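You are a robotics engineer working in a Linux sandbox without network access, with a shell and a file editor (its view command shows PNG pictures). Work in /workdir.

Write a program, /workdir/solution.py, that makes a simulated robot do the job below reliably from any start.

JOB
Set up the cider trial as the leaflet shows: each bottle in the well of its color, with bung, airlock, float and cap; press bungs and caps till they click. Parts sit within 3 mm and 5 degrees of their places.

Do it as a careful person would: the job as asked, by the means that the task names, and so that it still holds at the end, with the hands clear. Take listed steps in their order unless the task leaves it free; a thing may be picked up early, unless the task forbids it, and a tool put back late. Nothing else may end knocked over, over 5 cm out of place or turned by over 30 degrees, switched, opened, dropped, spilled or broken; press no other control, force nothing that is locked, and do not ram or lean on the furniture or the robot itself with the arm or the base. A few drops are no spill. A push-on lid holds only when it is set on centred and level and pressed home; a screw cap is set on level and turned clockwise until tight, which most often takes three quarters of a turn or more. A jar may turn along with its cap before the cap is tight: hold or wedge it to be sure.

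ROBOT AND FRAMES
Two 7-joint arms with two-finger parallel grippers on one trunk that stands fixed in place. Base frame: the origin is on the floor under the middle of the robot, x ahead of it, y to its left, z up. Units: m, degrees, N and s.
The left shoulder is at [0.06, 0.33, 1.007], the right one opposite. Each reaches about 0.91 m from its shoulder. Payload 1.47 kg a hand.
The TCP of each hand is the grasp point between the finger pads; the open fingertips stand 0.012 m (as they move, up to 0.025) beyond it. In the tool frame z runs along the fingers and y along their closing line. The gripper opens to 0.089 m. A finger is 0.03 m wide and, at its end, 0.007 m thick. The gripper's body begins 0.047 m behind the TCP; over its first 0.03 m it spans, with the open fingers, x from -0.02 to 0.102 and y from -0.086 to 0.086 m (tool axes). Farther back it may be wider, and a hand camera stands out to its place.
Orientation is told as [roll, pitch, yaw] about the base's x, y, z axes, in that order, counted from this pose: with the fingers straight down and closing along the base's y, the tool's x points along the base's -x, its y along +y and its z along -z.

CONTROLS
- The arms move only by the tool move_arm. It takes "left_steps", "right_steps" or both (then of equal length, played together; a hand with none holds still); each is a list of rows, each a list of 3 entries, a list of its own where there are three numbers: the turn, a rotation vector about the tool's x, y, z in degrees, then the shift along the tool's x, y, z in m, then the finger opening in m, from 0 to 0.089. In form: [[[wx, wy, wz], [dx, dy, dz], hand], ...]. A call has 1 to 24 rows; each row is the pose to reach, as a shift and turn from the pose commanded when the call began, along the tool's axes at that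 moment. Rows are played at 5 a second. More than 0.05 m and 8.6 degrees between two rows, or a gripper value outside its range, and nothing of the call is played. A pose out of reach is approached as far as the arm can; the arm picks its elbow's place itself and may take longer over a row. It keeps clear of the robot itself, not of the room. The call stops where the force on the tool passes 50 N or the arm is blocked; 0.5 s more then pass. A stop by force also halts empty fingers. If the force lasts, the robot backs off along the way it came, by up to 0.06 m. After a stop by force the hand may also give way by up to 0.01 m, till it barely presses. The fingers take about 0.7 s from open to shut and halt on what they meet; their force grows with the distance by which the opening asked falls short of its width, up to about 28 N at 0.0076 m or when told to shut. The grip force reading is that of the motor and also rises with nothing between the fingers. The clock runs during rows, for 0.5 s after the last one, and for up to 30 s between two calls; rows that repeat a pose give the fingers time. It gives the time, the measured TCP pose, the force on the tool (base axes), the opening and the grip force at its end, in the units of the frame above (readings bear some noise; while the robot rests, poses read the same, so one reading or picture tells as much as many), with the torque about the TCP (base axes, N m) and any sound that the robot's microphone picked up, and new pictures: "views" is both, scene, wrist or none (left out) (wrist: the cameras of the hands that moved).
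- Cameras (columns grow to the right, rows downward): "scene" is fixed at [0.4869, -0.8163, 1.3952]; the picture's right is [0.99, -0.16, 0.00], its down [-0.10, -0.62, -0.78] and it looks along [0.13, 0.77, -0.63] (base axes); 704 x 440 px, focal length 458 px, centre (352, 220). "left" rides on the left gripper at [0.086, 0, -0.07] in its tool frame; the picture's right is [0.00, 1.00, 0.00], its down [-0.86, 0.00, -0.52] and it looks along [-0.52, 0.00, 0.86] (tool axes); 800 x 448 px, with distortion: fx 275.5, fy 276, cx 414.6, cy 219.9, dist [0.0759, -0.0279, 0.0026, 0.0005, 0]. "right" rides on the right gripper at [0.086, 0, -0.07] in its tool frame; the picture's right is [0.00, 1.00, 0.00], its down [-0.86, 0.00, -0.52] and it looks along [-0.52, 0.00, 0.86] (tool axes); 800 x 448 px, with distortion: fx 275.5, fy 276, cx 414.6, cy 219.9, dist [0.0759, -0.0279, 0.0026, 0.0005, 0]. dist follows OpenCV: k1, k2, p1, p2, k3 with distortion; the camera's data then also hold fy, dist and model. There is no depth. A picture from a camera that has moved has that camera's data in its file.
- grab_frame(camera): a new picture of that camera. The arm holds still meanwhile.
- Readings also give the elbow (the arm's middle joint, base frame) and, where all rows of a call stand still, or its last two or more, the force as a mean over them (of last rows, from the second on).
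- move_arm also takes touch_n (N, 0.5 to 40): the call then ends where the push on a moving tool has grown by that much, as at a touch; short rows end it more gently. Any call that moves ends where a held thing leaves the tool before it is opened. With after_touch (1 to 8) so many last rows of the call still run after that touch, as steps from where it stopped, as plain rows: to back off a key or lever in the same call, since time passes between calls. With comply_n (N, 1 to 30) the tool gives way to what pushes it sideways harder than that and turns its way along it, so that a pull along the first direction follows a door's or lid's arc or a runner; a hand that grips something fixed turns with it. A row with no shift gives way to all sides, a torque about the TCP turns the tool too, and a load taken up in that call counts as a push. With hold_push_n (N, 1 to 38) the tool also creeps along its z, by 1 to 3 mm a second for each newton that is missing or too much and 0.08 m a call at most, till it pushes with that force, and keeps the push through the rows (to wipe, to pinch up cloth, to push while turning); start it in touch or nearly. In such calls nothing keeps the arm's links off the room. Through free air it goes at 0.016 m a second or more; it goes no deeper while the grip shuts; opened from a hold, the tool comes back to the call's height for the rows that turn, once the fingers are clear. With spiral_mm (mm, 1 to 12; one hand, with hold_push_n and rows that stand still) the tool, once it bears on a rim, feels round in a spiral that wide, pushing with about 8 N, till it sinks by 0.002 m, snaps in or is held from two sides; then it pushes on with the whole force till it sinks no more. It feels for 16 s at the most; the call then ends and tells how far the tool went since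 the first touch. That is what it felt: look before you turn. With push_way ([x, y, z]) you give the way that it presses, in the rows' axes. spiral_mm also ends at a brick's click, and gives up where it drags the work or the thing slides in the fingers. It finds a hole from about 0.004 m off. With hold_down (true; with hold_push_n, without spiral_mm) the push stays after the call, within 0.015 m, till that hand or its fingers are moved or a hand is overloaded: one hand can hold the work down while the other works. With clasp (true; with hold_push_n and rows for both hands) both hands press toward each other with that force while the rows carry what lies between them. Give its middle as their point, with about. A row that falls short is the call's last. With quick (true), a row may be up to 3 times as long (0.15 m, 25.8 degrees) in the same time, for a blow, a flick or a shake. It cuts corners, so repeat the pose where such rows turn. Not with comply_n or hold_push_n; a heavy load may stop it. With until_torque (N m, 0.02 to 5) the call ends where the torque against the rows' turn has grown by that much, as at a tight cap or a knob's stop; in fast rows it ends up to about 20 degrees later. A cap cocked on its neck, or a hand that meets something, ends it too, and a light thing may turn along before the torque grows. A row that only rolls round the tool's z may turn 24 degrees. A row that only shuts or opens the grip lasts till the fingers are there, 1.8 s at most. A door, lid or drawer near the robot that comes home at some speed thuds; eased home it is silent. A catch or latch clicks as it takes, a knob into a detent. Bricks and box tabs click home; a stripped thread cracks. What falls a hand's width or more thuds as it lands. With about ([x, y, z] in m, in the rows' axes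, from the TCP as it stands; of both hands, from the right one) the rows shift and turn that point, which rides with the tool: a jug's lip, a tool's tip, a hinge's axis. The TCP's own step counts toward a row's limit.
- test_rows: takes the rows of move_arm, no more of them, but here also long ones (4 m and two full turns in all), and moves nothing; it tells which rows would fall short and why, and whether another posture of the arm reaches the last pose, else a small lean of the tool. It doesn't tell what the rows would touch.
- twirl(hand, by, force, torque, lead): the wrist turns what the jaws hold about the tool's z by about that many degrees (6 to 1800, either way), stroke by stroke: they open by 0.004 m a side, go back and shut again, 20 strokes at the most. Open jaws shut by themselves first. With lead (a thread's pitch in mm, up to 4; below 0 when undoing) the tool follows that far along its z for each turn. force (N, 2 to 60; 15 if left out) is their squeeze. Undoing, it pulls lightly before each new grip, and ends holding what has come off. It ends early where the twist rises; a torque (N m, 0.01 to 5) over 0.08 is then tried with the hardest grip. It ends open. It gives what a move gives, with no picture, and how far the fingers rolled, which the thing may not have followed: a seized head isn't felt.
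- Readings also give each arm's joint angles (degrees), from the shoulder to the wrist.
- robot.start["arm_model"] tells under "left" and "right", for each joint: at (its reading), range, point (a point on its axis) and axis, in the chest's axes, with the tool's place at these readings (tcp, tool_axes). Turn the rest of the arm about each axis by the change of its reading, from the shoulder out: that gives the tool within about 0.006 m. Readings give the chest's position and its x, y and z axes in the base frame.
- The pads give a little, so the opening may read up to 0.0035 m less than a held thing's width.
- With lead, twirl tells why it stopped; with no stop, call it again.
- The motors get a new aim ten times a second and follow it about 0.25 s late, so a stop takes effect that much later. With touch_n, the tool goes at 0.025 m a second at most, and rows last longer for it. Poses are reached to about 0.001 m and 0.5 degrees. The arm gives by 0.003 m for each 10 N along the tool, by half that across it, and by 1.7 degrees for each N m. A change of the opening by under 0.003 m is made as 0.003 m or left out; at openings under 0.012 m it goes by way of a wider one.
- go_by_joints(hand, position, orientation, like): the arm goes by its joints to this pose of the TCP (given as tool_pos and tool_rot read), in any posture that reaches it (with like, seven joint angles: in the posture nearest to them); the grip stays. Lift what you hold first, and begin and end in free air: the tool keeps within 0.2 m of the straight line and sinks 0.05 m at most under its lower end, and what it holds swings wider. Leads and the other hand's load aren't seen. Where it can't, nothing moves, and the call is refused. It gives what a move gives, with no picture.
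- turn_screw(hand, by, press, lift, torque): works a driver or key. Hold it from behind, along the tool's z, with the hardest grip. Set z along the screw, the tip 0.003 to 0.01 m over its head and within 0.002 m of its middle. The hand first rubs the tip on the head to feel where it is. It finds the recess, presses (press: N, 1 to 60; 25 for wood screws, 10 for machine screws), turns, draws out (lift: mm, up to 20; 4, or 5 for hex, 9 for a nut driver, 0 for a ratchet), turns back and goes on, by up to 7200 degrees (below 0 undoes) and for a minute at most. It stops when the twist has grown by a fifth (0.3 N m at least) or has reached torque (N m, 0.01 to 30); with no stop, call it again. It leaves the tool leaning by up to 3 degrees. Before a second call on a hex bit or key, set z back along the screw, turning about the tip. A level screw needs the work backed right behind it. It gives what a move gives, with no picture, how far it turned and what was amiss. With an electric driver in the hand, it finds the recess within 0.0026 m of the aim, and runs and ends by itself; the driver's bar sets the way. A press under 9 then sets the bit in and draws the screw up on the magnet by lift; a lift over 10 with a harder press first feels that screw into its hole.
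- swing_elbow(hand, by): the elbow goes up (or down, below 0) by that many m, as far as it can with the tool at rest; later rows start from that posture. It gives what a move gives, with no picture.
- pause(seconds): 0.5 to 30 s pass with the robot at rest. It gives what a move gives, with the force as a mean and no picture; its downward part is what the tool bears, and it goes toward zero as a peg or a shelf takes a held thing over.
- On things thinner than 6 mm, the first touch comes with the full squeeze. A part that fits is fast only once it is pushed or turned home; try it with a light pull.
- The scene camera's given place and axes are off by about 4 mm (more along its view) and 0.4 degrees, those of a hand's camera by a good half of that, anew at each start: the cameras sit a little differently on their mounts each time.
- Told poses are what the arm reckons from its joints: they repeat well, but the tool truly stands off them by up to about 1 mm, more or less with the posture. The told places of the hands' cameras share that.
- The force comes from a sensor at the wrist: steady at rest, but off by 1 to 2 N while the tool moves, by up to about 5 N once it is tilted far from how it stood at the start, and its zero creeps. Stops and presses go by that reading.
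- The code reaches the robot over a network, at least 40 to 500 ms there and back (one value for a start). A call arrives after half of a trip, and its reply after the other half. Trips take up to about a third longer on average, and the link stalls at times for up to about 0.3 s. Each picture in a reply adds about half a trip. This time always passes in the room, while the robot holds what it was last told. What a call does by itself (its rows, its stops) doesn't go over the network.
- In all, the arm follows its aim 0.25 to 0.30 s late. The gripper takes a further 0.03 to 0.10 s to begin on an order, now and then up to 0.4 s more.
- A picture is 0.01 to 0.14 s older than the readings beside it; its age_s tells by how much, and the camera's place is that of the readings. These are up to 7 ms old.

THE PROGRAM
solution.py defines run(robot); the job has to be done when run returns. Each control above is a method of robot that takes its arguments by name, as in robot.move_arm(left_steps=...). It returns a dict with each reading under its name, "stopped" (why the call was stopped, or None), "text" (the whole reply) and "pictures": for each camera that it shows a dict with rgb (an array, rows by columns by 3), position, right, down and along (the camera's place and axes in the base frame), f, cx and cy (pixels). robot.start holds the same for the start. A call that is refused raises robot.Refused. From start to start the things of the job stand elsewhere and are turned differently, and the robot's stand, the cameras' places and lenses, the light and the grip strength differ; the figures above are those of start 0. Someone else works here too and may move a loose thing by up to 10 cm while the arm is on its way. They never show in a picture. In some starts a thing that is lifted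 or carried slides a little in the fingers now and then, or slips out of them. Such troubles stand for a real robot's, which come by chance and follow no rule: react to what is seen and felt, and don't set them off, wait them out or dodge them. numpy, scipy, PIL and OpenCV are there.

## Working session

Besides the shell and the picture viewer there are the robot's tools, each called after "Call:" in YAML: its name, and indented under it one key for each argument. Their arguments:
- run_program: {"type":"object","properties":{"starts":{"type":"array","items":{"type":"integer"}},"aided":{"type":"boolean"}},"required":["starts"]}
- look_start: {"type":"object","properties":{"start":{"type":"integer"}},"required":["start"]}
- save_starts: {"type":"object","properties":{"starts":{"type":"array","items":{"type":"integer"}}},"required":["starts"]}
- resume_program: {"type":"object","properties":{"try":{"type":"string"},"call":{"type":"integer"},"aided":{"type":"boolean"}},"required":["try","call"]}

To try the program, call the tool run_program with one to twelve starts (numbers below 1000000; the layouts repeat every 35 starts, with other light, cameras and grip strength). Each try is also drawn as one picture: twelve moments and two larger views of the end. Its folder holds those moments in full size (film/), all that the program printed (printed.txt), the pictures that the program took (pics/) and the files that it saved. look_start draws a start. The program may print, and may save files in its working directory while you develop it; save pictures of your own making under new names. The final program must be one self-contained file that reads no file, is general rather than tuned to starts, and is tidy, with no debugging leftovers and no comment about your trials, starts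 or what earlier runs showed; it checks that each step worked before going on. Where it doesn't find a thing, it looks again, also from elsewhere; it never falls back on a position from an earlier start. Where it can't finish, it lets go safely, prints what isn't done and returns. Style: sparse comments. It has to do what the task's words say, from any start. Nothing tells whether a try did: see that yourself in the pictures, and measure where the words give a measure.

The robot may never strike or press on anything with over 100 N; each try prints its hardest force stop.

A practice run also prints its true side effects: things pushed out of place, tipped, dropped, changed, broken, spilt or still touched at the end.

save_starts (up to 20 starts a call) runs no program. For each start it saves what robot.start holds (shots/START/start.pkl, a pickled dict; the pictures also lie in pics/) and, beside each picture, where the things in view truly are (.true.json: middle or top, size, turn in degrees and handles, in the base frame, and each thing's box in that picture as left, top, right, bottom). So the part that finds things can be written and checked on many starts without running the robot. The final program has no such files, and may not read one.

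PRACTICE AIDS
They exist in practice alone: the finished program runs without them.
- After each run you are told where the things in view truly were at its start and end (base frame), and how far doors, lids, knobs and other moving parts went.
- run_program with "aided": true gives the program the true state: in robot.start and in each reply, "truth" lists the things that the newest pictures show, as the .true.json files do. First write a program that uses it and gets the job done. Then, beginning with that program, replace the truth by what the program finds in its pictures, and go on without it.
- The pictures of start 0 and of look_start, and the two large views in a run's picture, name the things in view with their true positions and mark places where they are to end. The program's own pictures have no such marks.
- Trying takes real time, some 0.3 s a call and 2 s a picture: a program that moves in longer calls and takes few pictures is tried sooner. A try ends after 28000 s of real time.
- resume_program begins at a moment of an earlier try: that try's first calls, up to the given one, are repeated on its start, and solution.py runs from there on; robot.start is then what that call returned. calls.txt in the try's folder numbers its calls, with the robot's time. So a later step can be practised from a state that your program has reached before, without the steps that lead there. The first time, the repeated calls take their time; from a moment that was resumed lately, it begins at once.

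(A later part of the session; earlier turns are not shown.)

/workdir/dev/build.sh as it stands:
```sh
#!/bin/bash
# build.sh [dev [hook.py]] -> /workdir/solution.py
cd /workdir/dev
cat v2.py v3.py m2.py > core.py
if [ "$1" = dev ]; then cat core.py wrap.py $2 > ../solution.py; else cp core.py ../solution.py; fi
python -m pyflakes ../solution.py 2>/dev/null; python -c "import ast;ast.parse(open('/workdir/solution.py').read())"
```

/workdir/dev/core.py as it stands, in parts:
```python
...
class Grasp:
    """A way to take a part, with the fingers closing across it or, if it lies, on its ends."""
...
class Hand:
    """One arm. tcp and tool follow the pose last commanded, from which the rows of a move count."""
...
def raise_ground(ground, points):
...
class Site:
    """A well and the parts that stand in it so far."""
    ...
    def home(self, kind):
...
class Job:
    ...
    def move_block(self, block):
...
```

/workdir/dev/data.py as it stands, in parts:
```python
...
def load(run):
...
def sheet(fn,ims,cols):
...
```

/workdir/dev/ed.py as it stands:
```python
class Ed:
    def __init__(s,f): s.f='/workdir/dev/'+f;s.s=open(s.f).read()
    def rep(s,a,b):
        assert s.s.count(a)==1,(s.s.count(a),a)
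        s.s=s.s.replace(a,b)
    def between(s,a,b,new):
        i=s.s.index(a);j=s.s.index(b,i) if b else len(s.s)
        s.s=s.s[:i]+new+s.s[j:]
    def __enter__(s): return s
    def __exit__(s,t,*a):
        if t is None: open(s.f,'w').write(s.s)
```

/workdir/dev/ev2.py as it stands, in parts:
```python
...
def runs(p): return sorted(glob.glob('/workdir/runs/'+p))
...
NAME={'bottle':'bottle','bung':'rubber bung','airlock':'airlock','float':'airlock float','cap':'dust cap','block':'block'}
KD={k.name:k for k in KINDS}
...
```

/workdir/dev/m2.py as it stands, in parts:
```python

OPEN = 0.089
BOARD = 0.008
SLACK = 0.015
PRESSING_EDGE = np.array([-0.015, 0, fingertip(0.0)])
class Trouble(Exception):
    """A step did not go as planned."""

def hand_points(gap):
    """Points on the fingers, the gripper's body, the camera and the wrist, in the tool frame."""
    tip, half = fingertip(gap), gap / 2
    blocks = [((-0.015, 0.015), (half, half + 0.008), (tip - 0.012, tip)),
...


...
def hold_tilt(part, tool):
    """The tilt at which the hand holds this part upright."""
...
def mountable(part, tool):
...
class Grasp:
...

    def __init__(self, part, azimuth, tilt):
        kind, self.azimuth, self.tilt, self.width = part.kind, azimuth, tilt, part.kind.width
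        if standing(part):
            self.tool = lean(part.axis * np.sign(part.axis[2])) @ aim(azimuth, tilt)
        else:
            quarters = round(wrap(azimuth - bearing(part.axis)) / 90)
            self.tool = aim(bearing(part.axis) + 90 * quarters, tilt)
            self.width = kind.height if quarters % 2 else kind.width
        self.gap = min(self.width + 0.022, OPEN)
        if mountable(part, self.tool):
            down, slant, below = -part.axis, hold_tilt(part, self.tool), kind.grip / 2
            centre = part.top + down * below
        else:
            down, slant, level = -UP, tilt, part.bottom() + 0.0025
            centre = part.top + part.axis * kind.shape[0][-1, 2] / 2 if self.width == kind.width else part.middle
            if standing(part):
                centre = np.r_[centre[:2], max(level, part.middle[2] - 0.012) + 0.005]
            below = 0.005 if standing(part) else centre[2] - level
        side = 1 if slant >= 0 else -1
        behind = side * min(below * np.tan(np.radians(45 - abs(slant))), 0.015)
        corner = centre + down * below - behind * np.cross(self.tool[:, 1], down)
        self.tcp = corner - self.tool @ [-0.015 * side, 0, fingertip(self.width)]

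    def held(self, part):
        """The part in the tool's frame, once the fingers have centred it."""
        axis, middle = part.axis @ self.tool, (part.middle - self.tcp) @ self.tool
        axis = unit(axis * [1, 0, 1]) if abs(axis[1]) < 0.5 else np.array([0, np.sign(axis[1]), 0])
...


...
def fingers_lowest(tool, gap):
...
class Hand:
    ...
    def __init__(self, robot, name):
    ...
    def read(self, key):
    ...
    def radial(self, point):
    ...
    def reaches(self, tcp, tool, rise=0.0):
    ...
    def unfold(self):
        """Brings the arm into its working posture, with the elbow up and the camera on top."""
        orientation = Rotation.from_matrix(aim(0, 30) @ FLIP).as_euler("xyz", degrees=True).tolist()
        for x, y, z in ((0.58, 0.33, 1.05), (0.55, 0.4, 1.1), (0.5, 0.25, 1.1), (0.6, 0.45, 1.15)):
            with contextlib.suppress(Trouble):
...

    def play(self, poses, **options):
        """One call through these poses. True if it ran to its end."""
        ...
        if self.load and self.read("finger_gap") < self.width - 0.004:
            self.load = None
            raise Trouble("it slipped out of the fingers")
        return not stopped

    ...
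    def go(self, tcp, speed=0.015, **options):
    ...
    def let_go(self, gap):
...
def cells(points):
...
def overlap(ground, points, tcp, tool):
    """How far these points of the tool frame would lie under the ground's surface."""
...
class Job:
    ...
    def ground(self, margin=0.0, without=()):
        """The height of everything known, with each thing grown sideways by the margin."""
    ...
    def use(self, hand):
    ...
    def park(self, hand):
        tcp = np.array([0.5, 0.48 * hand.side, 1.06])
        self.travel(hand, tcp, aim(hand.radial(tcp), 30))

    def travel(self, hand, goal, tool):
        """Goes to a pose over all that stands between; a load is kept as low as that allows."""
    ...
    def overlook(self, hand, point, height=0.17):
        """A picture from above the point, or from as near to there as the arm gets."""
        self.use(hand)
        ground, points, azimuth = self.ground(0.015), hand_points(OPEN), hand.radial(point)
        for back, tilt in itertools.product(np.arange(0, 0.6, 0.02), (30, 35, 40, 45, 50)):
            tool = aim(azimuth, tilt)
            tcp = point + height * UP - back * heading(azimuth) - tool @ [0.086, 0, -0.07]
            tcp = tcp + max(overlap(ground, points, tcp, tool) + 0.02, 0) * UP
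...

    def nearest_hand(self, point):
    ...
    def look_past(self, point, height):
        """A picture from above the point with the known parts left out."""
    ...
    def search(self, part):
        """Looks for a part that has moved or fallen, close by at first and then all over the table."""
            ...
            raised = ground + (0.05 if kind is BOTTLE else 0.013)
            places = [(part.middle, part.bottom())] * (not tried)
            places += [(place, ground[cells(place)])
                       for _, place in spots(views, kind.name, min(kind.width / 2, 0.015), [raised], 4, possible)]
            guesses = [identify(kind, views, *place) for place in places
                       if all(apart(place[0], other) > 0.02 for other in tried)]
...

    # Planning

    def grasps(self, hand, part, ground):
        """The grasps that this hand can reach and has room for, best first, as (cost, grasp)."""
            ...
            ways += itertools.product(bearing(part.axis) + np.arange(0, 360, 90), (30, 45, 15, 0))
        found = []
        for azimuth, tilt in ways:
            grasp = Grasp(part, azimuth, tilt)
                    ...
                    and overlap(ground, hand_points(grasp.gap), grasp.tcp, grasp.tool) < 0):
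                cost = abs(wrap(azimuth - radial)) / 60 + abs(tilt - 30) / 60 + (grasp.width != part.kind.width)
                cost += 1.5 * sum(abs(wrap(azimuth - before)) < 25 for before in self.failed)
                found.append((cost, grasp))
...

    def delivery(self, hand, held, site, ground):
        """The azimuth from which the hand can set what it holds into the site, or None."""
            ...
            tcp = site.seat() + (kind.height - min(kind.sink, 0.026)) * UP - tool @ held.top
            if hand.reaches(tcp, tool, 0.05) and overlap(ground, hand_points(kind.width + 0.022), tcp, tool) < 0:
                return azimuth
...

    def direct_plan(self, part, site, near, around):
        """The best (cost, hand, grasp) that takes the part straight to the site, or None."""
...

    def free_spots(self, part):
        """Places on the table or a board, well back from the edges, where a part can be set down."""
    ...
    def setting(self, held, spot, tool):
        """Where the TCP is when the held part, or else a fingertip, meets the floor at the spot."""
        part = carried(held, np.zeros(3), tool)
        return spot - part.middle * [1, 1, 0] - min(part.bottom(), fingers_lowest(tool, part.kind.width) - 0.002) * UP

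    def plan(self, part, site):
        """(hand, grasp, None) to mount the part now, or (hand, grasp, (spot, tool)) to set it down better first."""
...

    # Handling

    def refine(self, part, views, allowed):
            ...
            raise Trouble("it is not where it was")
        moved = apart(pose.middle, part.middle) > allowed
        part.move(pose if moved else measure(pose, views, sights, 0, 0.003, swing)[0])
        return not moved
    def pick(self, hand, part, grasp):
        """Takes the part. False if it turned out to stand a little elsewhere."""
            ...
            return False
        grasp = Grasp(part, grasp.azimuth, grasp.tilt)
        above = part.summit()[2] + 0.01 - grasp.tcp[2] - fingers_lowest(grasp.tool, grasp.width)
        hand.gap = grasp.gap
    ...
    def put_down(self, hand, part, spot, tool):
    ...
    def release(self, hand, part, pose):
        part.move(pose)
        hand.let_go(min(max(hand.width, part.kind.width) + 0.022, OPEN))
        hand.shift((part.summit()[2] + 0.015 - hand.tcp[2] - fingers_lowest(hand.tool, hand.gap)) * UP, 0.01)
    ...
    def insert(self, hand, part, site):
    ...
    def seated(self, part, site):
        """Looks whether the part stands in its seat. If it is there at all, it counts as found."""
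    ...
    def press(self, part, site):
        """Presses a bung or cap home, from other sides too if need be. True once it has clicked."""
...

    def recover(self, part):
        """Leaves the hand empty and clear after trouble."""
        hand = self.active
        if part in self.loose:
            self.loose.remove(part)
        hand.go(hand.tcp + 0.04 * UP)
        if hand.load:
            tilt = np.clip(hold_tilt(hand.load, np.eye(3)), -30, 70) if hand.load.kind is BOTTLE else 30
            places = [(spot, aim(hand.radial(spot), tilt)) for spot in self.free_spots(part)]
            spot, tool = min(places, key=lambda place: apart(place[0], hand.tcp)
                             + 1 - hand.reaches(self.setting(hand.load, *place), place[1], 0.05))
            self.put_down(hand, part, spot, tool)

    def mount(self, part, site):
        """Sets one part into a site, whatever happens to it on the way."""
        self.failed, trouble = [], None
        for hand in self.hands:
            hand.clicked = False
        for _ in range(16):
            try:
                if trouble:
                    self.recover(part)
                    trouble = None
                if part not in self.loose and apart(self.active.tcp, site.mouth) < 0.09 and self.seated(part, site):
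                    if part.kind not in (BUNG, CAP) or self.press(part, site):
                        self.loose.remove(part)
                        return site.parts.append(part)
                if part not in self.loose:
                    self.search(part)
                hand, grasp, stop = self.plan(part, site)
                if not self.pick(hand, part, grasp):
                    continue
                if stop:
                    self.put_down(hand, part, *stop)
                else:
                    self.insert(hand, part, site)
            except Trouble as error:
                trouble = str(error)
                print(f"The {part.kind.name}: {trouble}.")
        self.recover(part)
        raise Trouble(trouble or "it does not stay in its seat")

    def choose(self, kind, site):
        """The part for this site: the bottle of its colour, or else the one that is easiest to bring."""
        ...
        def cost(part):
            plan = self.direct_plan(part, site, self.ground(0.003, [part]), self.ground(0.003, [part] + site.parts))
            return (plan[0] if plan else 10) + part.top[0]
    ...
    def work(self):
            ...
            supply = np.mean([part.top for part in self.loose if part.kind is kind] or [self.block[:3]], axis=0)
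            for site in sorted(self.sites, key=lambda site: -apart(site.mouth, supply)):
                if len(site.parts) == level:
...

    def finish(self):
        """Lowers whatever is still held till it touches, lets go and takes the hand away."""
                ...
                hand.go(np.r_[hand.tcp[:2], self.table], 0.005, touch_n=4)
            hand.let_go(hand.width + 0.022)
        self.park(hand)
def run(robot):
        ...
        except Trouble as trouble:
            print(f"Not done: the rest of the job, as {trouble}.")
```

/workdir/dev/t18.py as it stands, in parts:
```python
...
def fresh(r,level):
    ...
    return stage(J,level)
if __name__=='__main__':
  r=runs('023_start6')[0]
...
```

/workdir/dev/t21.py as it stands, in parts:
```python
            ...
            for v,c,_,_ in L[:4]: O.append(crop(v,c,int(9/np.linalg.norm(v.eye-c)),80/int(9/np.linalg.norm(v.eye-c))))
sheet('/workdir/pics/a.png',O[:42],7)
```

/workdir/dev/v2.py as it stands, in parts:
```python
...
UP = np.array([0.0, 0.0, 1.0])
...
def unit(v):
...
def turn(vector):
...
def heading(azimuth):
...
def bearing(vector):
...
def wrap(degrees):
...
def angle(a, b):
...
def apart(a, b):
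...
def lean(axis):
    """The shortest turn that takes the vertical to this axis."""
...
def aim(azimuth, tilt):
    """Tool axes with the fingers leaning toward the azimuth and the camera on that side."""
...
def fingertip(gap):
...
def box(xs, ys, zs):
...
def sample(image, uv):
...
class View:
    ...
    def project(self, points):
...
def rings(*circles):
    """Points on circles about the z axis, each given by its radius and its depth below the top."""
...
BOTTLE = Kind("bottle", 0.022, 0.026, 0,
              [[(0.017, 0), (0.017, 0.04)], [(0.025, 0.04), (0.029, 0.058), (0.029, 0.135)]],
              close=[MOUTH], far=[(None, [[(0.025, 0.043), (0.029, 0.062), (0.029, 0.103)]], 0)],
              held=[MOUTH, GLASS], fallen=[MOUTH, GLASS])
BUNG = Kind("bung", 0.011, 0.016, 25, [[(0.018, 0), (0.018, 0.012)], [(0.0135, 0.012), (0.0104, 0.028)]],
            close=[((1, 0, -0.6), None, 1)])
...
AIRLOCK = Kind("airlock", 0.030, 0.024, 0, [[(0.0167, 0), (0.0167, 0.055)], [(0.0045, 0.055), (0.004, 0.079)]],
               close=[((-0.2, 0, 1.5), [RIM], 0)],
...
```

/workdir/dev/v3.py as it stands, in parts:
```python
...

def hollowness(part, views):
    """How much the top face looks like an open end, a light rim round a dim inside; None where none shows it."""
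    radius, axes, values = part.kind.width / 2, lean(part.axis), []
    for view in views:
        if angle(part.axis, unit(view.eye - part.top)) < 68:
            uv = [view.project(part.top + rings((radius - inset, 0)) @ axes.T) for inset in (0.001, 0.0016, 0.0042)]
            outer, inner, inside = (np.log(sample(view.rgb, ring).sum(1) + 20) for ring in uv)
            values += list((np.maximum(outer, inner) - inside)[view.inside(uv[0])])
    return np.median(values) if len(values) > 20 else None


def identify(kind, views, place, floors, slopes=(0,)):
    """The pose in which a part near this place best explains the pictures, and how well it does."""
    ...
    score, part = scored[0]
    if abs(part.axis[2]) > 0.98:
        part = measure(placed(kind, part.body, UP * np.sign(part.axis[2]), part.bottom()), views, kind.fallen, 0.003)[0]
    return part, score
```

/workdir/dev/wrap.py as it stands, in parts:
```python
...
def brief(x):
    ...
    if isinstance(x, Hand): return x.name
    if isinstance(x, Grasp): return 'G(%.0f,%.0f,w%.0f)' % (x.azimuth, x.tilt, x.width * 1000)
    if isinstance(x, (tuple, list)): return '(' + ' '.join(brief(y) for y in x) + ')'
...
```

```bash
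cd /workdir/dev; python - <<'E'
from ed import Ed
with Ed('v3.py') as e:
    e.rep('''    if abs(part.axis[2]) > 0.98:
        part = measure(placed(kind, part.body, UP * np.sign(part.axis[2]), part.bottom()), views, kind.fallen, 0.003)[0]
    return part, score
''','''    if standing(part):
        axis = UP * np.sign(part.axis[2])
        level, quality = measure(Part(kind, part.middle + axis * kind.height / 2, axis), views, kind.fallen, 0.003)
        part = level if quality > score - 0.1 else part
    return part, score


def right_way_round(part, views):
    """The part, turned end for end if the pictures show its open end where its top should be."""
    if part.kind in (FLOAT, CAP):
        top, bottom = (hollowness(end, views) for end in (part, part.flipped()))
        if top > bottom:
            return part.flipped()
    return part
''')
    e.between('def hollowness(','def identify(','''def hollowness(part, views):
    """How much the top face looks like an open end, a light rim round a dim inside: above 0 if it does."""
    radius, axes, values = part.kind.width / 2, lean(part.axis), []
    for view in views:
        if angle(part.axis, unit(view.eye - part.top)) < 64:
            uv = [view.project(part.top + rings((radius - inset, 0)) @ axes.T) for inset in (0.001, 0.0016, 0.0042)]
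            outer, inner, inside = (np.log(sample(view.rgb, ring).sum(1) + 20) for ring in uv)
            values += list((np.maximum(outer, inner) - inside)[view.inside(uv[0])])
    return np.median(values) - 0.16 if len(values) > 20 else 0.0


''')
with Ed('m2.py') as e:
    e.between('''        self.gap = min(self.width + 0.022, OPEN)
        if mountable''','''    def held(self, part):''','''        self.gap = min(self.width + 0.022, OPEN)
        level = part.bottom() + 0.0025
        if mountable(part, self.tool):
            down, slant, below = -part.axis, hold_tilt(part, self.tool), kind.grip / 2
            centre = part.top + down * below
        else:
            down, slant = -UP, tilt
            centre = part.body if self.width == kind.width else part.middle
            if standing(part):
                centre = np.r_[centre[:2], max(level, part.middle[2] - 0.012) + 0.005]
            below = 0.005 if standing(part) else min(centre[2] - level, 0.013)
        side = 1 if slant >= 0 else -1
        behind = side * min(below * np.tan(np.radians(45 - abs(slant))), 0.015)
        corner = centre + down * below - behind * np.cross(self.tool[:, 1], down)
        self.tcp = corner - self.tool @ [-0.015 * side, 0, fingertip(self.width)]
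        self.tcp += max(level - 0.0005 - self.tcp[2] - fingers_lowest(self.tool, self.width), 0) * (UP + down * [1, 1, 0])

''')
    e.rep('''        for x, y, z in ((0.58, 0.33, 1.05), (0.55, 0.4, 1.1), (0.5, 0.25, 1.1), (0.6, 0.45, 1.15)):''','''        for x, y, z in ((0.52, 0.42, 1.12), (0.58, 0.33, 1.1), (0.5, 0.25, 1.1), (0.6, 0.45, 1.15)):''')
    e.rep('''    def play(self, poses, **options):''','''    def twisted(self):
        return np.abs(self.read("joint angles")[::2]).max() > 85

    def play(self, poses, **options):''')
    e.rep('''        tcp = np.array([0.5, 0.48 * hand.side, 1.06])
        self.travel(hand, tcp, aim(hand.radial(tcp), 30))
''','''        tcp = np.array([0.5, 0.48 * hand.side, 1.1])
        self.travel(hand, tcp, aim(hand.radial(tcp), 30))
''')
    e.rep('''        self.use(hand)
        ground, points, azimuth''','''        self.use(hand)
        if hand.twisted():
            self.park(hand)
            hand.unfold()
        ground, points, azimuth''')
    e.between('''            guesses = [identify(kind, views, *place)''','''    # Planning''','''            guesses = [identify(kind, views, place, [floor]) for place, floor in places
                       if all(apart(place, other) > 0.02 for other in tried)]
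            for guess, score in sorted(guesses, key=lambda g: -g[1])[:2]:
                if score > 0.35 and all(apart(guess.body, other) > 0.01 for other in tried):
                    found, score = self.examine(guess)
                    if score > 0.58:
                        part.move(found)
                        return self.loose.append(part)
                    tried.append(guess.body)
        raise Trouble("it was not found")

    def examine(self, guess):
        """Tells from close pictures how a part lies."""
        top = guess.summit()
        azimuth = self.nearest_hand(top).radial(top)
        views = [self.look_past(top + reach * heading(azimuth + off), 0.17)
                 for off, reach in ((180, 0.08), (75, 0.09), (-75, 0.09))]
        part, score = identify(guess.kind, views, guess.body, self.table + np.array([0.002, 0.012, 0.023, 0.034]), (0, -25, 25))
        if score > 0.58 and part.kind in (FLOAT, CAP) and not standing(part):
            views += [self.look_past(end.top + 0.085 * heading(bearing(end.axis)), 0.135) for end in (part, part.flipped())]
            part = measure(part, views, part.kind.fallen, 0, 0.002, 0.05)[0]
        return right_way_round(part, views), score

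''')
    e.rep('''places = [(part.middle, part.bottom())] * (not tried)''','''places = [(part.body, part.bottom())] * (not tried)''')
    e.between('''        if standing(part):
            ways = itertools''','''        found = []
        for azimuth, tilt in ways''','''        best = 60 if part.axis[2] < -0.8 else 30
        if standing(part):
            ways = itertools.product(radial + np.arange(-105, 106, 15), (30, 35, 40, 45, 20, 60))
        else:
            ways = itertools.product(bearing(part.axis) + np.arange(0, 360, 90), (30, 45, 60, 15, 0, -15, -25, -30))
''')
    e.rep('''cost = abs(wrap(azimuth - radial)) / 60 + abs(tilt - 30) / 60 + (grasp.width != part.kind.width)
''','''cost = abs(wrap(azimuth - radial)) / 60 + abs(tilt - best) / 60 + (grasp.width != part.kind.width)
                cost += apart(hand.shoulder, part.top) / 2
''')
    e.rep('''return spot - part.middle * [1, 1, 0]''','''return spot - part.body * [1, 1, 0]''')
    e.between('''    def plan(self, part, site):''','''    # Handling''','''    def settings(self, hand, held, tilts, spots_free, ground):
        """The ways to set down what a hand holds so that it stays, as (cost, spot, tool)."""
        points = hand_points(held.kind.width + 0.022)
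        for spot, off, tilt in itertools.product(spots_free, range(-105, 106, 21), tilts):
            tool = aim(hand.radial(spot) + off, tilt)
            tcp, axis = self.setting(held, spot, tool), tool @ held.axis
            if hand.reaches(tcp, tool, 0.08) and overlap(ground, points, tcp, tool) < 0:
                yield abs(off) / 120 + angle(axis, resting(held.kind, spot, axis, spot[2]).axis) / 15, spot, tool

    def plan(self, part, site):
        """(hand, grasp, None) to mount the part now, or (hand, grasp, (spot, tool)) to set it down better first."""
        near, around = self.ground(0.003, [part]), self.ground(0.003, [part] + site.parts)
        direct = self.direct_plan(part, site, near, around)
        if direct:
            return direct[1], direct[2], None
        options, spots_free = [], self.free_spots(part)
        for hand in self.hands:
            for cost, grasp in self.grasps(hand, part, near)[:4]:
                held = grasp.held(part)
                tilts = {int(np.clip(round(hold_tilt(held, np.eye(3)) - rest), -30, 60)) for rest in (0, 90 - part.kind.slope)}
                for more, spot, tool in self.settings(hand, held, tilts | {grasp.tilt, -30}, spots_free, near):
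                    rest = resting(part.kind, spot, tool @ held.axis, spot[2])
                    if rest.axis[2] > -0.8 or part.axis[2] < -0.8 and apart(spot, part.body) > 0.05:
                        total = cost + more + 2 * apart(spot, part.body) + 4 * (rest.axis[2] < -0.8)
                        options.append((total, rest, (hand, grasp, (spot, tool))))
        if not options:
            raise Trouble("no hand can get at it")
        options.sort(key=lambda option: option[0])
        tried = set()
        for total, rest, move in options:
            key = (*move[2][0], *rest.axis.round(1))
            if key not in tried and total < options[0][0] + 2.5 and self.direct_plan(rest, site, near, around):
                return move
            tried.add(key)
        return options[0][2]

''')
E
./build.sh; cat > t25.py <<'E'
from t18 import *
import sys,time,collections
from multiprocessing import Pool
def trial(a):
    r,lv,k=a;rng=np.random.default_rng(k*7+lv);J=fresh(r,lv);kind=KINDS[lv];site=J.sites[rng.integers(3)]
    part=[p for p in J.loose if p.kind is kind][rng.integers(3)];J.loose.remove(part);g=J.ground()
    while 1:
        place=part.top+rng.uniform(0,.9)*(site.mouth-part.top)+rng.normal(0,.04,3);floor=g[cells(place)]
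        mode=rng.choice({1:'LLLI',2:'L',3:'LLLI',4:'IIUL'}[lv].replace('',' ').split());ax={'L':heading(rng.uniform(0,360)),'I':-UP,'U':UP}[mode]
        p=resting(kind,place,ax,floor);P=p.points()
        if floor<J.table+.01 and place[0]>.53 and (g[cells(P)]-P[:,2]).max()<.0005: break
    part.move(p);J.loose.append(part);t0=time.time();log=[]
    for n in range(5):
        try: h,gr,stop=J.plan(part,site)
        except Trouble: return kind.name,mode,'nohand%d'%n,time.time()-t0,r[-7:],p.middle,p.axis,log
        log.append('%s%d'%(h.name[0],gr.tilt))
        if not stop: return kind.name,mode,n,time.time()-t0,r[-7:],p.middle,p.axis,log
        ax=stop[1]@gr.held(part).axis;part.move(resting(kind,stop[0],ax,stop[0][2]));log.append('%s%.0f'%(stop[0][:2],angle(ax,UP)))
    return kind.name,mode,'loop',time.time()-t0,r[-7:],p.middle,p.axis,log
if __name__=='__main__':
    RR=runs('023*')+runs('022*')
    for r in RR: fresh(r,0)
    jobs=[(RR[k%len(RR)],lv,k) for lv in(1,2,3,4) for k in range(int(sys.argv[1]))]
    with Pool(2) as P: out=P.map(trial,jobs,1)
    C=collections.defaultdict(collections.Counter)
    for o in out: C[o[0],str(o[1])][o[2]]+=1
    for k,c in C.items(): print(k,dict(c))
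    print('max time',max(o[3] for o in out))
    for o in [o for o in out if isinstance(o[2],str)][:14]: print(*o[:3],*o[4:7],*o[7])
E
OMP_NUM_THREADS=1 timeout 570 python t25.py 36
```

```text
('bung', 'L') {1: 18, 0: 9, 'nohand0': 1}
('bung', 'I') {1: 8}
('airlock', 'L') {1: 22, 'nohand0': 13, 0: 1}
('float', 'L') {1: 16, 'nohand0': 8}
('float', 'I') {'nohand0': 1, 1: 11}
('cap', 'I') {'nohand0': 3, 1: 18}
('cap', 'U') {0: 8, 'nohand0': 1}
('cap', 'L') {1: 3, 'nohand0': 1, 0: 2}
max time 1.6024084091186523
bung L nohand0 _start9 [0.776 0.163 0.755] [ 0.004 -0.906  0.423]
airlock L nohand0 _start7 [ 0.769 -0.184  0.755] [ 0.624 -0.781  0.   ]
airlock L nohand0 _start3 [ 0.714 -0.366  0.765] [-0.371  0.929  0.   ]
airlock L nohand0 start13 [ 0.649 -0.218  0.757] [0.861 0.509 0.   ]
airlock L nohand0 _start6 [ 0.64  -0.18   0.758] [0.633 0.774 0.   ]
airlock L nohand0 _start7 [ 0.711 -0.253  0.755] [-0.007  1.     0.   ]
airlock L nohand0 _start1 [ 0.761 -0.225  0.758] [0.567 0.824 0.   ]
airlock L nohand0 start22 [ 0.751 -0.222  0.756] [0.318 0.948 0.   ]
airlock L nohand0 _start3 [ 0.76  -0.2    0.757] [0.932 0.362 0.   ]
airlock L nohand0 start15 [ 0.816 -0.252  0.757] [-0.783  0.622  0.   ]
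airlock L nohand0 _start7 [ 0.788 -0.17   0.755] [ 0.332 -0.943  0.   ]
airlock L nohand0 _start9 [ 0.723 -0.231  0.756] [-0.997  0.083  0.   ]
airlock L nohand0 _start1 [ 0.631 -0.153  0.758] [0.781 0.625 0.   ]
airlock L nohand0 start22 [ 0.761 -0.352  0.764] [ 0.728 -0.685  0.   ]
```

```bash
cd /workdir/dev; cat > t26.py <<'E'
from t18 import *
import collections
def sample_case(r,lv,k):
    rng=np.random.default_rng(k*7+lv);J=fresh(r,lv);kind=KINDS[lv];site=J.sites[rng.integers(3)]
    part=[p for p in J.loose if p.kind is kind][rng.integers(3)];J.loose.remove(part);g=J.ground()
    while 1:
        place=part.top+rng.uniform(0,.9)*(site.mouth-part.top)+rng.normal(0,.04,3);floor=g[cells(place)]
        mode=rng.choice({1:'LLLI',2:'L',3:'LLLI',4:'IIUL'}[lv].replace('',' ').split());ax={'L':heading(rng.uniform(0,360)),'I':-UP,'U':UP}[mode]
        p=resting(kind,place,ax,floor);P=p.points()
        if floor<J.table+.01 and place[0]>.53 and (g[cells(P)]-P[:,2]).max()<.0005: break
    part.move(p);J.loose.append(part);return J,part,site
if __name__=='__main__':
  RR=runs('023*')+runs('022*');O=[];C=collections.Counter()
  for lv in(1,2,3,4):
    for k in range(48):
        J,part,site=sample_case(RR[k%len(RR)],lv,k)
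        def best(margin,extra,without):
            g=J.ground(margin,without);b=part.bottom();g=np.where(g<b+.005,np.minimum(g,b),g);out=[1]
            for h in J.hands:
                W=itertools.product(h.radial(part.top)+np.arange(-105,106,15),(30,45,60,20,0)) if standing(part) else itertools.product(bearing(part.axis)+np.arange(0,360,90),(30,45,60,15,0,-15,-30))
                for a,t in W:
                    G=Grasp(part,a,t)
                    if h.reaches(G.tcp,G.tool,.08): out.append(overlap(g,hand_points(min(G.width+extra,OPEN)),G.tcp,G.tool))
            return min(out)<0
        same=[p for p in J.loose if p.kind is part.kind]
        res=(best(.003,.022,[part]),best(.003,.009,[part]),best(0,.009,[part]),best(0,.009,same))
        C[part.kind.name,''.join('01'[int(x)] for x in res)]+=1
        if not res[2] and len(O)<18:
            g=J.ground();im=cv2.applyColorMap(np.uint8(np.clip(np.sqrt(np.maximum(g-J.table,0)/.3)*255,0,255)),cv2.COLORMAP_TURBO)[:,:,::-1].copy()
            c=cells(part.middle);im[cells(part.points())]=255;im=cv2.getRectSubPix(im,(70,70),(float(c[1]),float(c[0])))[::-1,::-1];O.append(cv2.resize(im,None,fx=2.5,fy=2.5,interpolation=0))
  for k in sorted(C): print(k,C[k])
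  sheet('/workdir/pics/a.png',O,6)
E
python t26.py
```

```text
('airlock', '0000') 5
('airlock', '0001') 4
('airlock', '0011') 7
('airlock', '0111') 1
('airlock', '1111') 31
('bung', '0000') 1
('bung', '1011') 1
('bung', '1111') 46
('cap', '0000') 4
('cap', '0011') 1
('cap', '0111') 1
('cap', '1111') 42
('float', '0000') 3
('float', '0001') 1
('float', '0011') 1
('float', '0111') 9
('float', '1111') 34
```

View /workdir/pics/a.png

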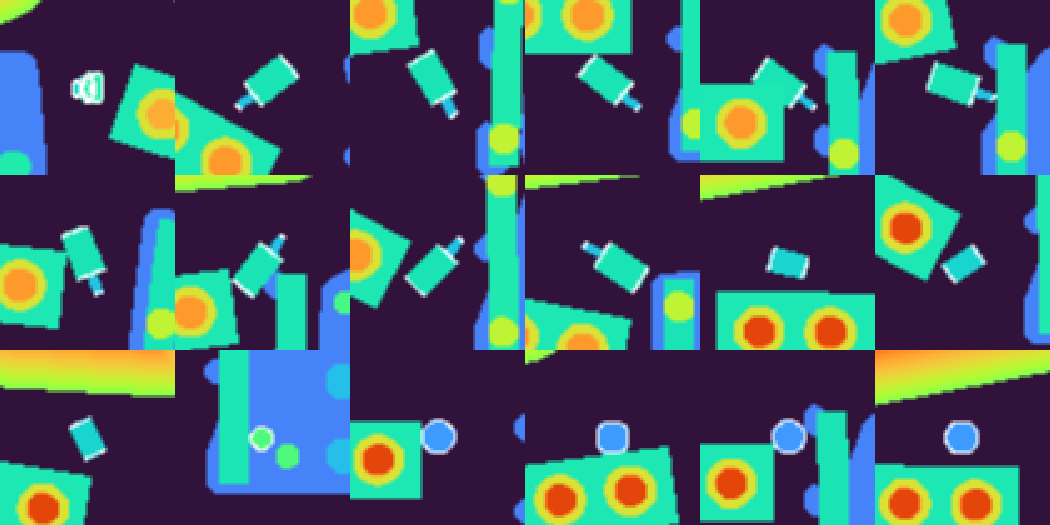

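```bash
cd /workdir/dev; python - <<'E'
from ed import Ed
with Ed('m2.py') as e:
    e.rep('''    def __init__(self, part, azimuth, tilt):
        kind, self.azimuth, self.tilt, self.width = part.kind, azimuth, tilt, part.kind.width
''','''    def __init__(self, part, azimuth, tilt, spare):
        kind, self.azimuth, self.tilt, self.spare, self.width = part.kind, azimuth, tilt, spare, part.kind.width
''')
    e.rep('''self.gap = min(self.width + 0.022, OPEN)
        level''','''self.gap = min(self.width + spare, OPEN)
        level''')
    e.rep('''    def held(self, part):''','''    def renewed(self, part):
        return Grasp(part, self.azimuth, self.tilt, self.spare)

    def held(self, part):''')
    e.rep('''            self.load = None
            raise Trouble("it slipped''','''            self.load, self.gap = None, self.width + 0.01
            raise Trouble("it slipped''')
    e.between('''    def grasps(self, hand, part, ground):''','''    def delivery(''','''    def grasps(self, hand, part, grounds):
        """The grasps that this hand can reach and has room for, amply or barely, best first, as (cost, grasp)."""
        radial, bottom = hand.radial(part.middle), part.bottom()
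        grounds = [np.where(ground < bottom + 0.005, np.minimum(ground, bottom), ground) for ground in grounds]
        best = 60 if part.axis[2] < -0.8 else 30
        if standing(part):
            ways = itertools.product(radial + np.arange(-105, 106, 15), (30, 35, 40, 45, 20, 60))
        else:
            ways = itertools.product(bearing(part.axis) + np.arange(0, 360, 90), (30, 45, 60, 15, 0, -15, -25, -30))
        found = []
        for azimuth, tilt in ways:
            for ground, spare, cost in zip(grounds, (SPARE, 0.01), (0, 2)):
                grasp = Grasp(part, azimuth, tilt, spare)
                if (hand.reaches(grasp.tcp, grasp.tool, 0.08)
                        and overlap(ground, hand_points(grasp.gap), grasp.tcp, grasp.tool) < 0):
                    cost += abs(wrap(azimuth - radial)) / 60 + abs(tilt - best) / 60 + (grasp.width != part.kind.width)
                    cost += apart(hand.shoulder, part.top) / 2
                    cost += 1.5 * sum(abs(wrap(azimuth - before)) < 25 for before in self.failed)
                    found.append((cost, grasp))
                    break
        return sorted(found, key=lambda f: f[0])

''')
    e.rep('''OPEN = 0.089
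''','''OPEN = 0.089
SPARE = 0.022
''')
    e.rep('hand_points(kind.width + 0.022)','hand_points(kind.width + SPARE)')
    e.rep('part.kind.width) + 0.022, OPEN))','part.kind.width) + SPARE, OPEN))')
    e.rep('hand.let_go(hand.width + 0.022)','hand.let_go(min(hand.width + SPARE, OPEN))')
    e.between('''    def direct_plan(''','''    def free_spots''','''    def surroundings(self, part, site):
        """The ground round a part, with and without a margin, and the ground round its site."""
        return [self.ground(0.003, [part]), self.ground(0, [part])], self.ground(0.003, [part] + site.parts)

    def direct_plan(self, part, site, near, around):
        """The best (cost, hand, grasp) that takes the part straight to the site, or None."""
        plans = []
        for hand in self.hands:
            for cost, grasp in self.grasps(hand, part, near):
                if mountable(part, grasp.tool) and self.delivery(hand, grasp.held(part), site, around) is not None:
                    plans.append((cost + 0.05 * (hand is not self.active), hand, grasp))
                    break
        return min(plans, key=lambda plan: plan[0], default=None)

''')
    e.between('''    def settings(self''','''    # Handling''','''    def settings(self, hand, held, spots_free, ground):
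        """The ways to set down what a hand holds, as (cost, spot, tool, the pose in which it comes to rest)."""
        kind, upright = held.kind, hold_tilt(held, np.eye(3))
        ends = [0] if kind is BOTTLE else [0, 90 - kind.slope, 180]
        tilts = {np.clip(round(wrap(upright - end)), -30, 60) for end in ends} | {30}
        points = hand_points(min(max(kind.width, abs(held.axis[1]) * kind.height) + SPARE, OPEN))
        for spot, off, tilt in itertools.product(spots_free, range(-105, 106, 21), tilts):
            tool = aim(hand.radial(spot) + off, tilt)
            tcp, axis = self.setting(held, spot, tool), tool @ held.axis
            if hand.reaches(tcp, tool, 0.08) and overlap(ground, points, tcp, tool) < 0:
                rest = resting(kind, spot, axis, spot[2])
                if kind is not BOTTLE or axis[2] > 0.99:
                    cost = abs(off) / 120 + abs(tilt - 30) / 120 + angle(axis, rest.axis) / 15 + (1 - rest.axis[2]) ** 2
                    yield cost, spot, tool, rest

    def plan(self, part, site):
        """(hand, grasp, None) to mount the part now, or (hand, grasp, (spot, tool)) to set it down better first."""
        near, around = self.surroundings(part, site)
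        direct = self.direct_plan(part, site, near, around)
        if direct:
            return direct[1], direct[2], None
        options, spots_free = [], self.free_spots(part)
        for hand in self.hands:
            for cost, grasp in self.grasps(hand, part, near)[:4]:
                for more, spot, tool, rest in self.settings(hand, grasp.held(part), spots_free, near[0]):
                    if apart(spot, part.body) > 0.05 or angle(rest.axis, part.axis) > 30:
                        options.append((cost + more + 2 * apart(spot, part.body), rest, (hand, grasp, (spot, tool))))
        if not options:
            raise Trouble("no hand can get at it")
        options.sort(key=lambda option: option[0])
        tried = set()
        for cost, rest, move in options:
            key = (*move[2][0], *rest.axis.round(1))
            if key not in tried and cost < options[0][0] + 2.5 and self.direct_plan(rest, site, near[:1], around):
                return move
            tried.add(key)
        return options[0][2]

''')
    e.rep('''        moved = apart(pose.middle, part.middle) > allowed
''','''        if part.kind in (FLOAT, CAP) and hollowness(pose, views[-1:]) > 0:
            part.move(pose.flipped())
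            return False
        moved = apart(pose.middle, part.middle) > allowed
''')
    e.rep('''        grasp = Grasp(part, grasp.azimuth, grasp.tilt)
        above''','''        grasp = grasp.renewed(part)
        above''')
    e.rep('''            grasp = Grasp(part, grasp.azimuth, grasp.tilt)
''','''            grasp = grasp.renewed(part)
''')
    e.between('''    def recover(self, part):''','''    def choose(''','''    def recover(self, part):
        """Leaves the hand empty and clear after trouble."""
        hand = self.active
        hand.go(hand.tcp + 0.04 * UP)
        if hand.load:
            ways = list(self.settings(hand, hand.load, self.free_spots(part), self.ground(0.003)))
            if not ways:
                raise Trouble("there is no place to set it down")
            self.put_down(hand, part, *min(ways, key=lambda way: way[0] + 2 * apart(way[1], hand.tcp))[1:3])

    def mount(self, part, site):
        """Sets one part into a site, whatever happens to it on the way."""
        self.failed, troubles, trouble = [], [], None
        for hand in self.hands:
            hand.clicked = False
        for _ in range(16):
            try:
                if trouble:
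                    self.loose = [other for other in self.loose if other is not part]
                    self.recover(part)
                    trouble = None
                if part not in self.loose and apart(self.active.tcp, site.mouth) < 0.09 and self.seated(part, site):
                    if part.kind not in (BUNG, CAP) or self.press(part, site):
                        self.loose.remove(part)
                        return site.parts.append(part)
                if part not in self.loose:
                    self.search(part)
                hand, grasp, stop = self.plan(part, site)
                if not self.pick(hand, part, grasp):
                    continue
                if stop:
                    self.put_down(hand, part, *stop)
                else:
                    self.insert(hand, part, site)
            except Trouble as error:
                trouble = str(error)
                print(f"The {part.kind.name}: {trouble}.")
                troubles.append(trouble)
                if troubles.count(trouble) >= (2 if isinstance(error, Impasse) else 4):
                    break
        self.recover(part)

''')
    e.rep('''

def hand_points(gap):''','''

class Impasse(Trouble):
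    """The same, where trying again is unlikely to help."""


def hand_points(gap):''')
    e.rep('raise Trouble("it was not found")','raise Impasse("it was not found")')
    e.rep('raise Trouble("no hand can get at it")','raise Impasse("no hand can get at it")')
    e.rep('''self.direct_plan(part, site, self.ground(0.003, [part]), self.ground(0.003, [part] + site.parts))''','''self.direct_plan(part, site, *self.surroundings(part, site))''')
    e.between('''            for site in sorted(self.sites, key=lambda site: -apart(site.mouth, supply)):''','''    def finish(self):''','''            for site in 2 * sorted(self.sites, key=lambda site: -apart(site.mouth, supply)):
                if len(site.parts) == level:
                    self.mount(self.choose(kind, site), site)

''')
    e.rep('''            print(f"Not done: the rest of the job, as {trouble}.")
''','''            print(f"Stopped, as {trouble}.")
    for number, count in enumerate([len(site.parts) for site in job.sites] or [0, 0, 0], 1):
        if count < len(KINDS):
            print(f"Not done in well {number}: {', '.join(kind.name for kind in KINDS[count:])}.")
''')
E
./build.sh; OMP_NUM_THREADS=1 timeout 570 python t25.py 36; ls ../shots | wc -l; ls ../shots/0 ../shots/0/pics
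```

```text
('bung', 'L') {1: 17, 0: 10, 'nohand0': 1}
('bung', 'I') {1: 8}
('airlock', 'L') {1: 27, 'nohand0': 7, 0: 2}
('float', 'L') {1: 22, 'nohand0': 2}
('float', 'I') {1: 12}
('cap', 'I') {'nohand0': 3, 1: 18}
('cap', 'U') {0: 8, 'nohand0': 1}
('cap', 'L') {1: 4, 0: 2}
max time 1.6435611248016357
bung L nohand0 _start9 [0.776 0.163 0.755] [ 0.004 -0.906  0.423]
airlock L nohand0 _start7 [ 0.769 -0.184  0.755] [ 0.624 -0.781  0.   ]
airlock L nohand0 start13 [ 0.649 -0.218  0.757] [0.861 0.509 0.   ]
airlock L nohand0 _start6 [ 0.64  -0.18   0.758] [0.633 0.774 0.   ]
airlock L nohand0 _start1 [ 0.761 -0.225  0.758] [0.567 0.824 0.   ]
airlock L nohand0 start22 [ 0.751 -0.222  0.756] [0.318 0.948 0.   ]
airlock L nohand0 _start3 [ 0.76  -0.2    0.757] [0.932 0.362 0.   ]
airlock L nohand0 start15 [ 0.816 -0.252  0.757] [-0.783  0.622  0.   ]
float L nohand0 _start1 [ 0.803 -0.034  0.754] [-0.27  -0.963  0.   ]
float L nohand0 _start7 [ 0.635 -0.208  0.751] [ 0.569 -0.822  0.   ]
cap I nohand0 start11 [ 0.787 -0.154  0.747] [-0. -0. -1.]
cap I nohand0 start13 [ 0.801 -0.117  0.746] [-0. -0. -1.]
cap I nohand0 _start2 [ 0.71  -0.156  0.745] [-0. -0. -1.]
cap U nohand0 _start1 [ 0.775 -0.238  0.747] [0. 0. 1.]
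35
../shots/0:
pics
start.pkl

../shots/0/pics:
000_left.json
000_left.png
000_left.true.json
000_right.json
000_right.png
000_right.true.json
000_scene.json
000_scene.png
000_scene.true.json
```

```bash
cd /workdir/dev; cat > t27.py <<'E'
from t18 import *
import json
def from_truth(n):
    T={}
    for f in glob.glob('/workdir/shots/%d/pics/*.true.json'%n):
        j=json.load(open(f));j=j if isinstance(j,list) else j.get('things',j)
        for t in j: T[t['name'],tuple(np.round(t['centre'],3))]=t
    T=list(T.values());J=Job(R);J.loose=[]
    for k in KD:
        for t in T:
            if t['name'].endswith(NAME[k]): J.loose.append(Part(KD[k],np.array(t['centre'])+KD[k].height/2*UP))
    b=[t for t in T if t['name'].endswith('block')][0];yaw=np.radians(b['yaw'])+(np.pi/2 if b['size'][1]>b['size'][0] else 0)
    J.block=np.array([*b['centre'][:2],.775,yaw]);J.sites=[Site(None,None) for _ in range(3)];J.move_block(J.block.copy())
    J.fixed=np.full(GRID.shape[:2],.74,np.float32);board=np.zeros(GRID.shape[:2],np.float32)
    for t in T:
        if 'board' in t['name']: raise_ground(board,np.array([*t['centre'][:2],.748])+box(*[[-s/2,s/2] for s in t['size'][:2]],[0])@turn(np.radians(t['yaw'])*UP).T)
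    J.fixed=np.maximum(J.fixed,board);J.floors=[(board==0)&(GRID[...,0]>.54)&(GRID[...,0]<.85),board>0]
    row=[p.top for p in J.loose if p.kind is AIRLOCK];along=unit(max((a-b for a,b in itertools.combinations(row,2)),key=np.linalg.norm)*[1,1,0])
    raise_ground(J.fixed,np.concatenate([t+box([-.032,.032],[-.016,.016],[-.055])@[along,np.cross(UP,along),UP] for t in row]))
    return J
def one(n):
    J=from_truth(n);s='%2d n%d '%(n,len(J.loose))
    for lv,kind in enumerate(KINDS):
        sup=np.mean([p.top for p in J.loose if p.kind is kind],0)
        for site in sorted(J.sites,key=lambda s:-apart(s.mouth,sup)):
            if kind is BOTTLE:
                res=[J.direct_plan(p,site,*J.surroundings(p,site)) for p in J.loose if p.kind is kind];s+=str(sum(r is None for r in res));site.parts.append(site.home(kind));continue
            p=J.choose(kind,site);h,g,stop=J.plan(p,site);J.active=h;s+=' %s%d%s%s'%(h.name[0],g.tilt,'t'*(g.spare<.02),'RELAY'*bool(stop));J.loose.remove(p);site.parts.append(site.home(kind))
        J.loose=[p for p in J.loose if p.kind is not kind];s+=' |'
    return s
if __name__=='__main__':
    from multiprocessing import Pool
    with Pool(2) as P: print('\n'.join(P.map(one,range(35))))
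E
OMP_NUM_THREADS=1 python t27.py
```

```text
 0 n15 000 | r30 l35 l30 | r30 r30 r30 | r35 r35 r35 | r35 r30 r35 |
 1 n15 000 | l35 l30 l30 | r30 r30 r30 | r30 r30 r30 | r30 r30 r30 |
 2 n15 000 | l30 l30 l30 | r35 r30 r30 | r35 r30 r30 | r35 r30 r30 |
 3 n15 000 | l35 l30 l30 | r30 r30 r30 | r30 r30 r30 | r30 r30 r30 |
 4 n15 000 | l35 l30 l30 | r30 r30 r30 | r35 r30 r30 | r35 r30 r30 |
 5 n15 000 | l35 l30 l30 | r30 r30 r30 | r30 r30 r30 | r30 r30 r30 |
 6 n15 000 | l35 l30 l30 | r30 r30 r30 | r30 r30 r30 | r30 r30 r30 |
 7 n15 000 | l30 l30 l30 | r30 r30 r30 | r30 r30 r30 | r30 r30 r30 |
 8 n15 000 | l30 l30 l30 | r30 r30 r30 | r30 r30 r30 | r30 r30 r30 |
 9 n15 000 | l30 l30 l30 | r30 r30 r30 | r35 r30 r30 | r35 r30 r30 |
10 n15 000 | l30 l30 l30 | r35 r30 r30 | r40 r30 r30 | r35 r30 r30 |
11 n15 000 | l35 l30 l30 | r35 r30 r30 | r40 r30 r30 | r40 r30 r30 |
12 n15 000 | l30 l30 l30 | r30 r30 r30 | r35 r30 r30 | r35 r30 r30 |
13 n15 000 | l35 l30 l30 | r30 r30 r30 | r30 r30 r30 | r30 r30 r30 |
14 n15 000 | l30 l30 l30 | r35 r30 r30 | r35 r30 r30 | r35 r30 r30 |
15 n15 000 | r30 l30 l30 | r30 r30 r30 | r30 r30 r30 | r30 r30 r30 |
16 n15 000 | l30 l30 l30 | r30 r30 r30 | r35 r30 r30 | r35 r30 r30 |
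17 n15 000 | l30 l30 l30 | r30 r30 r30 | r30 r30 r30 | r30 r30 r30 |
18 n15 000 | l30 l30 l30 | r30 r30 r30 | r30 r30 r30 | r30 r30 r30 |
19 n15 000 | l30 l30 l30 | r30 r30 r30 | r30 r30 r30 | r30 r30 r30 |
20 n15 000 | l30 l30 l30 | r30 r30 r30 | r30 r30 r30 | r30 r30 r30 |
21 n15 000 | l30 l30 l30 | r30 r30 r30 | r30 r30 r30 | r30 r30 r30 |
22 n15 200 | r30 l45 l30 | r35 r30 r30 | r40 r35 r30 | r35 r35 r30 |
23 n15 000 | l40 l30 l30 | r30 r30 r30 | r35 r30 r30 | r30 r30 r30 |
24 n15 000 | l30 l30 l30 | r30 r30 r30 | r30 r30 r30 | r30 r30 r30 |
25 n15 000 | l30 l30 l30 | r30 r30 r30 | r30 r30 r30 | r30 r30 r30 |
26 n15 000 | l35 l30 l30 | r30 r30 r30 | r35 r30 r30 | r35 r30 r30 |
27 n15 000 | l40 l30 l30 | r40 r30 r30 | r45 r35 r30 | r45 r30 r30 |
28 n15 000 | l30 l30 l30 | r30 r30 r30 | r30 r30 r30 | r30 r30 r30 |
29 n15 000 | l35 l30 l30 | r30 r30 r30 | r30 r30 r30 | r30 r30 r30 |
30 n15 000 | l30 l30 l30 | r35 r30 r30 | r35 r30 r30 | r35 r30 r30 |
31 n15 000 | l40 l30 l30 | r30 r30 r30 | r30 r30 r30 | r30 r30 r30 |
32 n15 000 | l35 l30 l30 | r30 r30 r30 | r30 r30 r30 | r30 r30 r30 |
33 n15 000 | l30 l30 l30 | r30 r30 r30 | r30 r30 r30 | r30 r30 r30 |
34 n15 000 | r30 l35 l30 | l30 r30 r30 | r40 r35 r30 | r40 r35 r30 |
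```

```bash
cd /workdir/dev; cat > hook_drop.py <<'E'
import random
P_DROP = {'bottle': 0.0, 'bung': .0, 'airlock': .25, 'float': .25, 'cap': .2}
P_TUMBLE = {'bottle': 0.0, 'bung': .3, 'airlock': .3, 'float': .5, 'cap': .6}
DROP = {'rng': None, 'left': None}
SEED = 1
_mount = Job.mount
def tumble(s, part, site):
    rng = DROP['rng']; near, _ = s.surroundings(part, site)
    hand = min(s.hands, key=lambda h: apart(h.shoulder, part.top))
    G = [g for _, g in s.grasps(hand, part, near[:1]) if g.tilt == (30 if part.kind is AIRLOCK else 60)]
    if not G or not s.pick(hand, part, G[0]): return
    ways = [(spot, aim(hand.radial(spot) + off, -42)) for spot in s.free_spots(part) for off in range(-100, 101, 20)]
    ways = [(p + .065 * UP, t) for p, t in ways if hand.reaches(p + .06 * UP, t, .08) and overlap(near[0], hand_points(.06), p + .05 * UP, t) < 0]
    s.travel(hand, *rng.choice(ways)); note('   DROP tumble', part.kind.name, hand.tcp.round(3))
    hand.let_go(hand.width + .02); hand.go(hand.tcp + .04 * UP)
def mount(s, part, site):
    if DROP['rng'] is None: DROP['rng'] = random.Random(int(s.robot.start['left_tool_pos'][0] * 1e4) + SEED)
    rng = DROP['rng']; u = rng.random(); n = part.kind.name; DROP['left'] = None
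    if part in s.loose and part.axis[2] > .99:
        if u < P_DROP[n]: DROP['left'] = rng.uniform(.02, .2)
        elif u < P_DROP[n] + P_TUMBLE[n]:
            try: tumble(s, part, site)
            except Trouble as e: note('HOOK trouble', e); s.recover(part)
    return _mount(s, part, site)
Job.mount = mount
_follow = Hand.follow
def follow(s, poses, speed, rest=2, **o):
    if s.load and DROP['left'] is not None and len(poses) > 8:
        k = next((i + 1 for i, p in enumerate(poses) if np.linalg.norm(p[0] - s.tcp) > DROP['left']), len(poses)); DROP['left'] = None
        _follow(s, poses[:k], speed, 0)
        load, s.load = s.load, None; note('   DROP', load.kind.name, s.tcp.round(3))
        s.gap = s.width + .02; s.play([(s.tcp, s.tool)] * 3)
        raise Trouble('dropped')
    return _follow(s, poses, speed, rest, **o)
Hand.follow = follow
print = lambda *a: note('PRINT', *a)
E
python - <<'E'
from ed import Ed
with Ed('wrap.py') as e:
    e.rep("#HOOKS","""_unfold = Hand.unfold
def unfold(s):
    a = s.read('joint angles'); _unfold(s); note('   unfold', s.name, a.round(), s.read('joint angles').round())
Hand.unfold = unfold
""")
    e.rep("return 'G(%.0f,%.0f,w%.0f)' % (x.azimuth, x.tilt, x.width * 1000)","return 'G(%.0f,%.0f,w%.0f%s)' % (x.azimuth, x.tilt, x.width * 1000, 't' * (x.spare < .02))")
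E
./build.sh dev hook_drop.py
```

```text
(no output)
```

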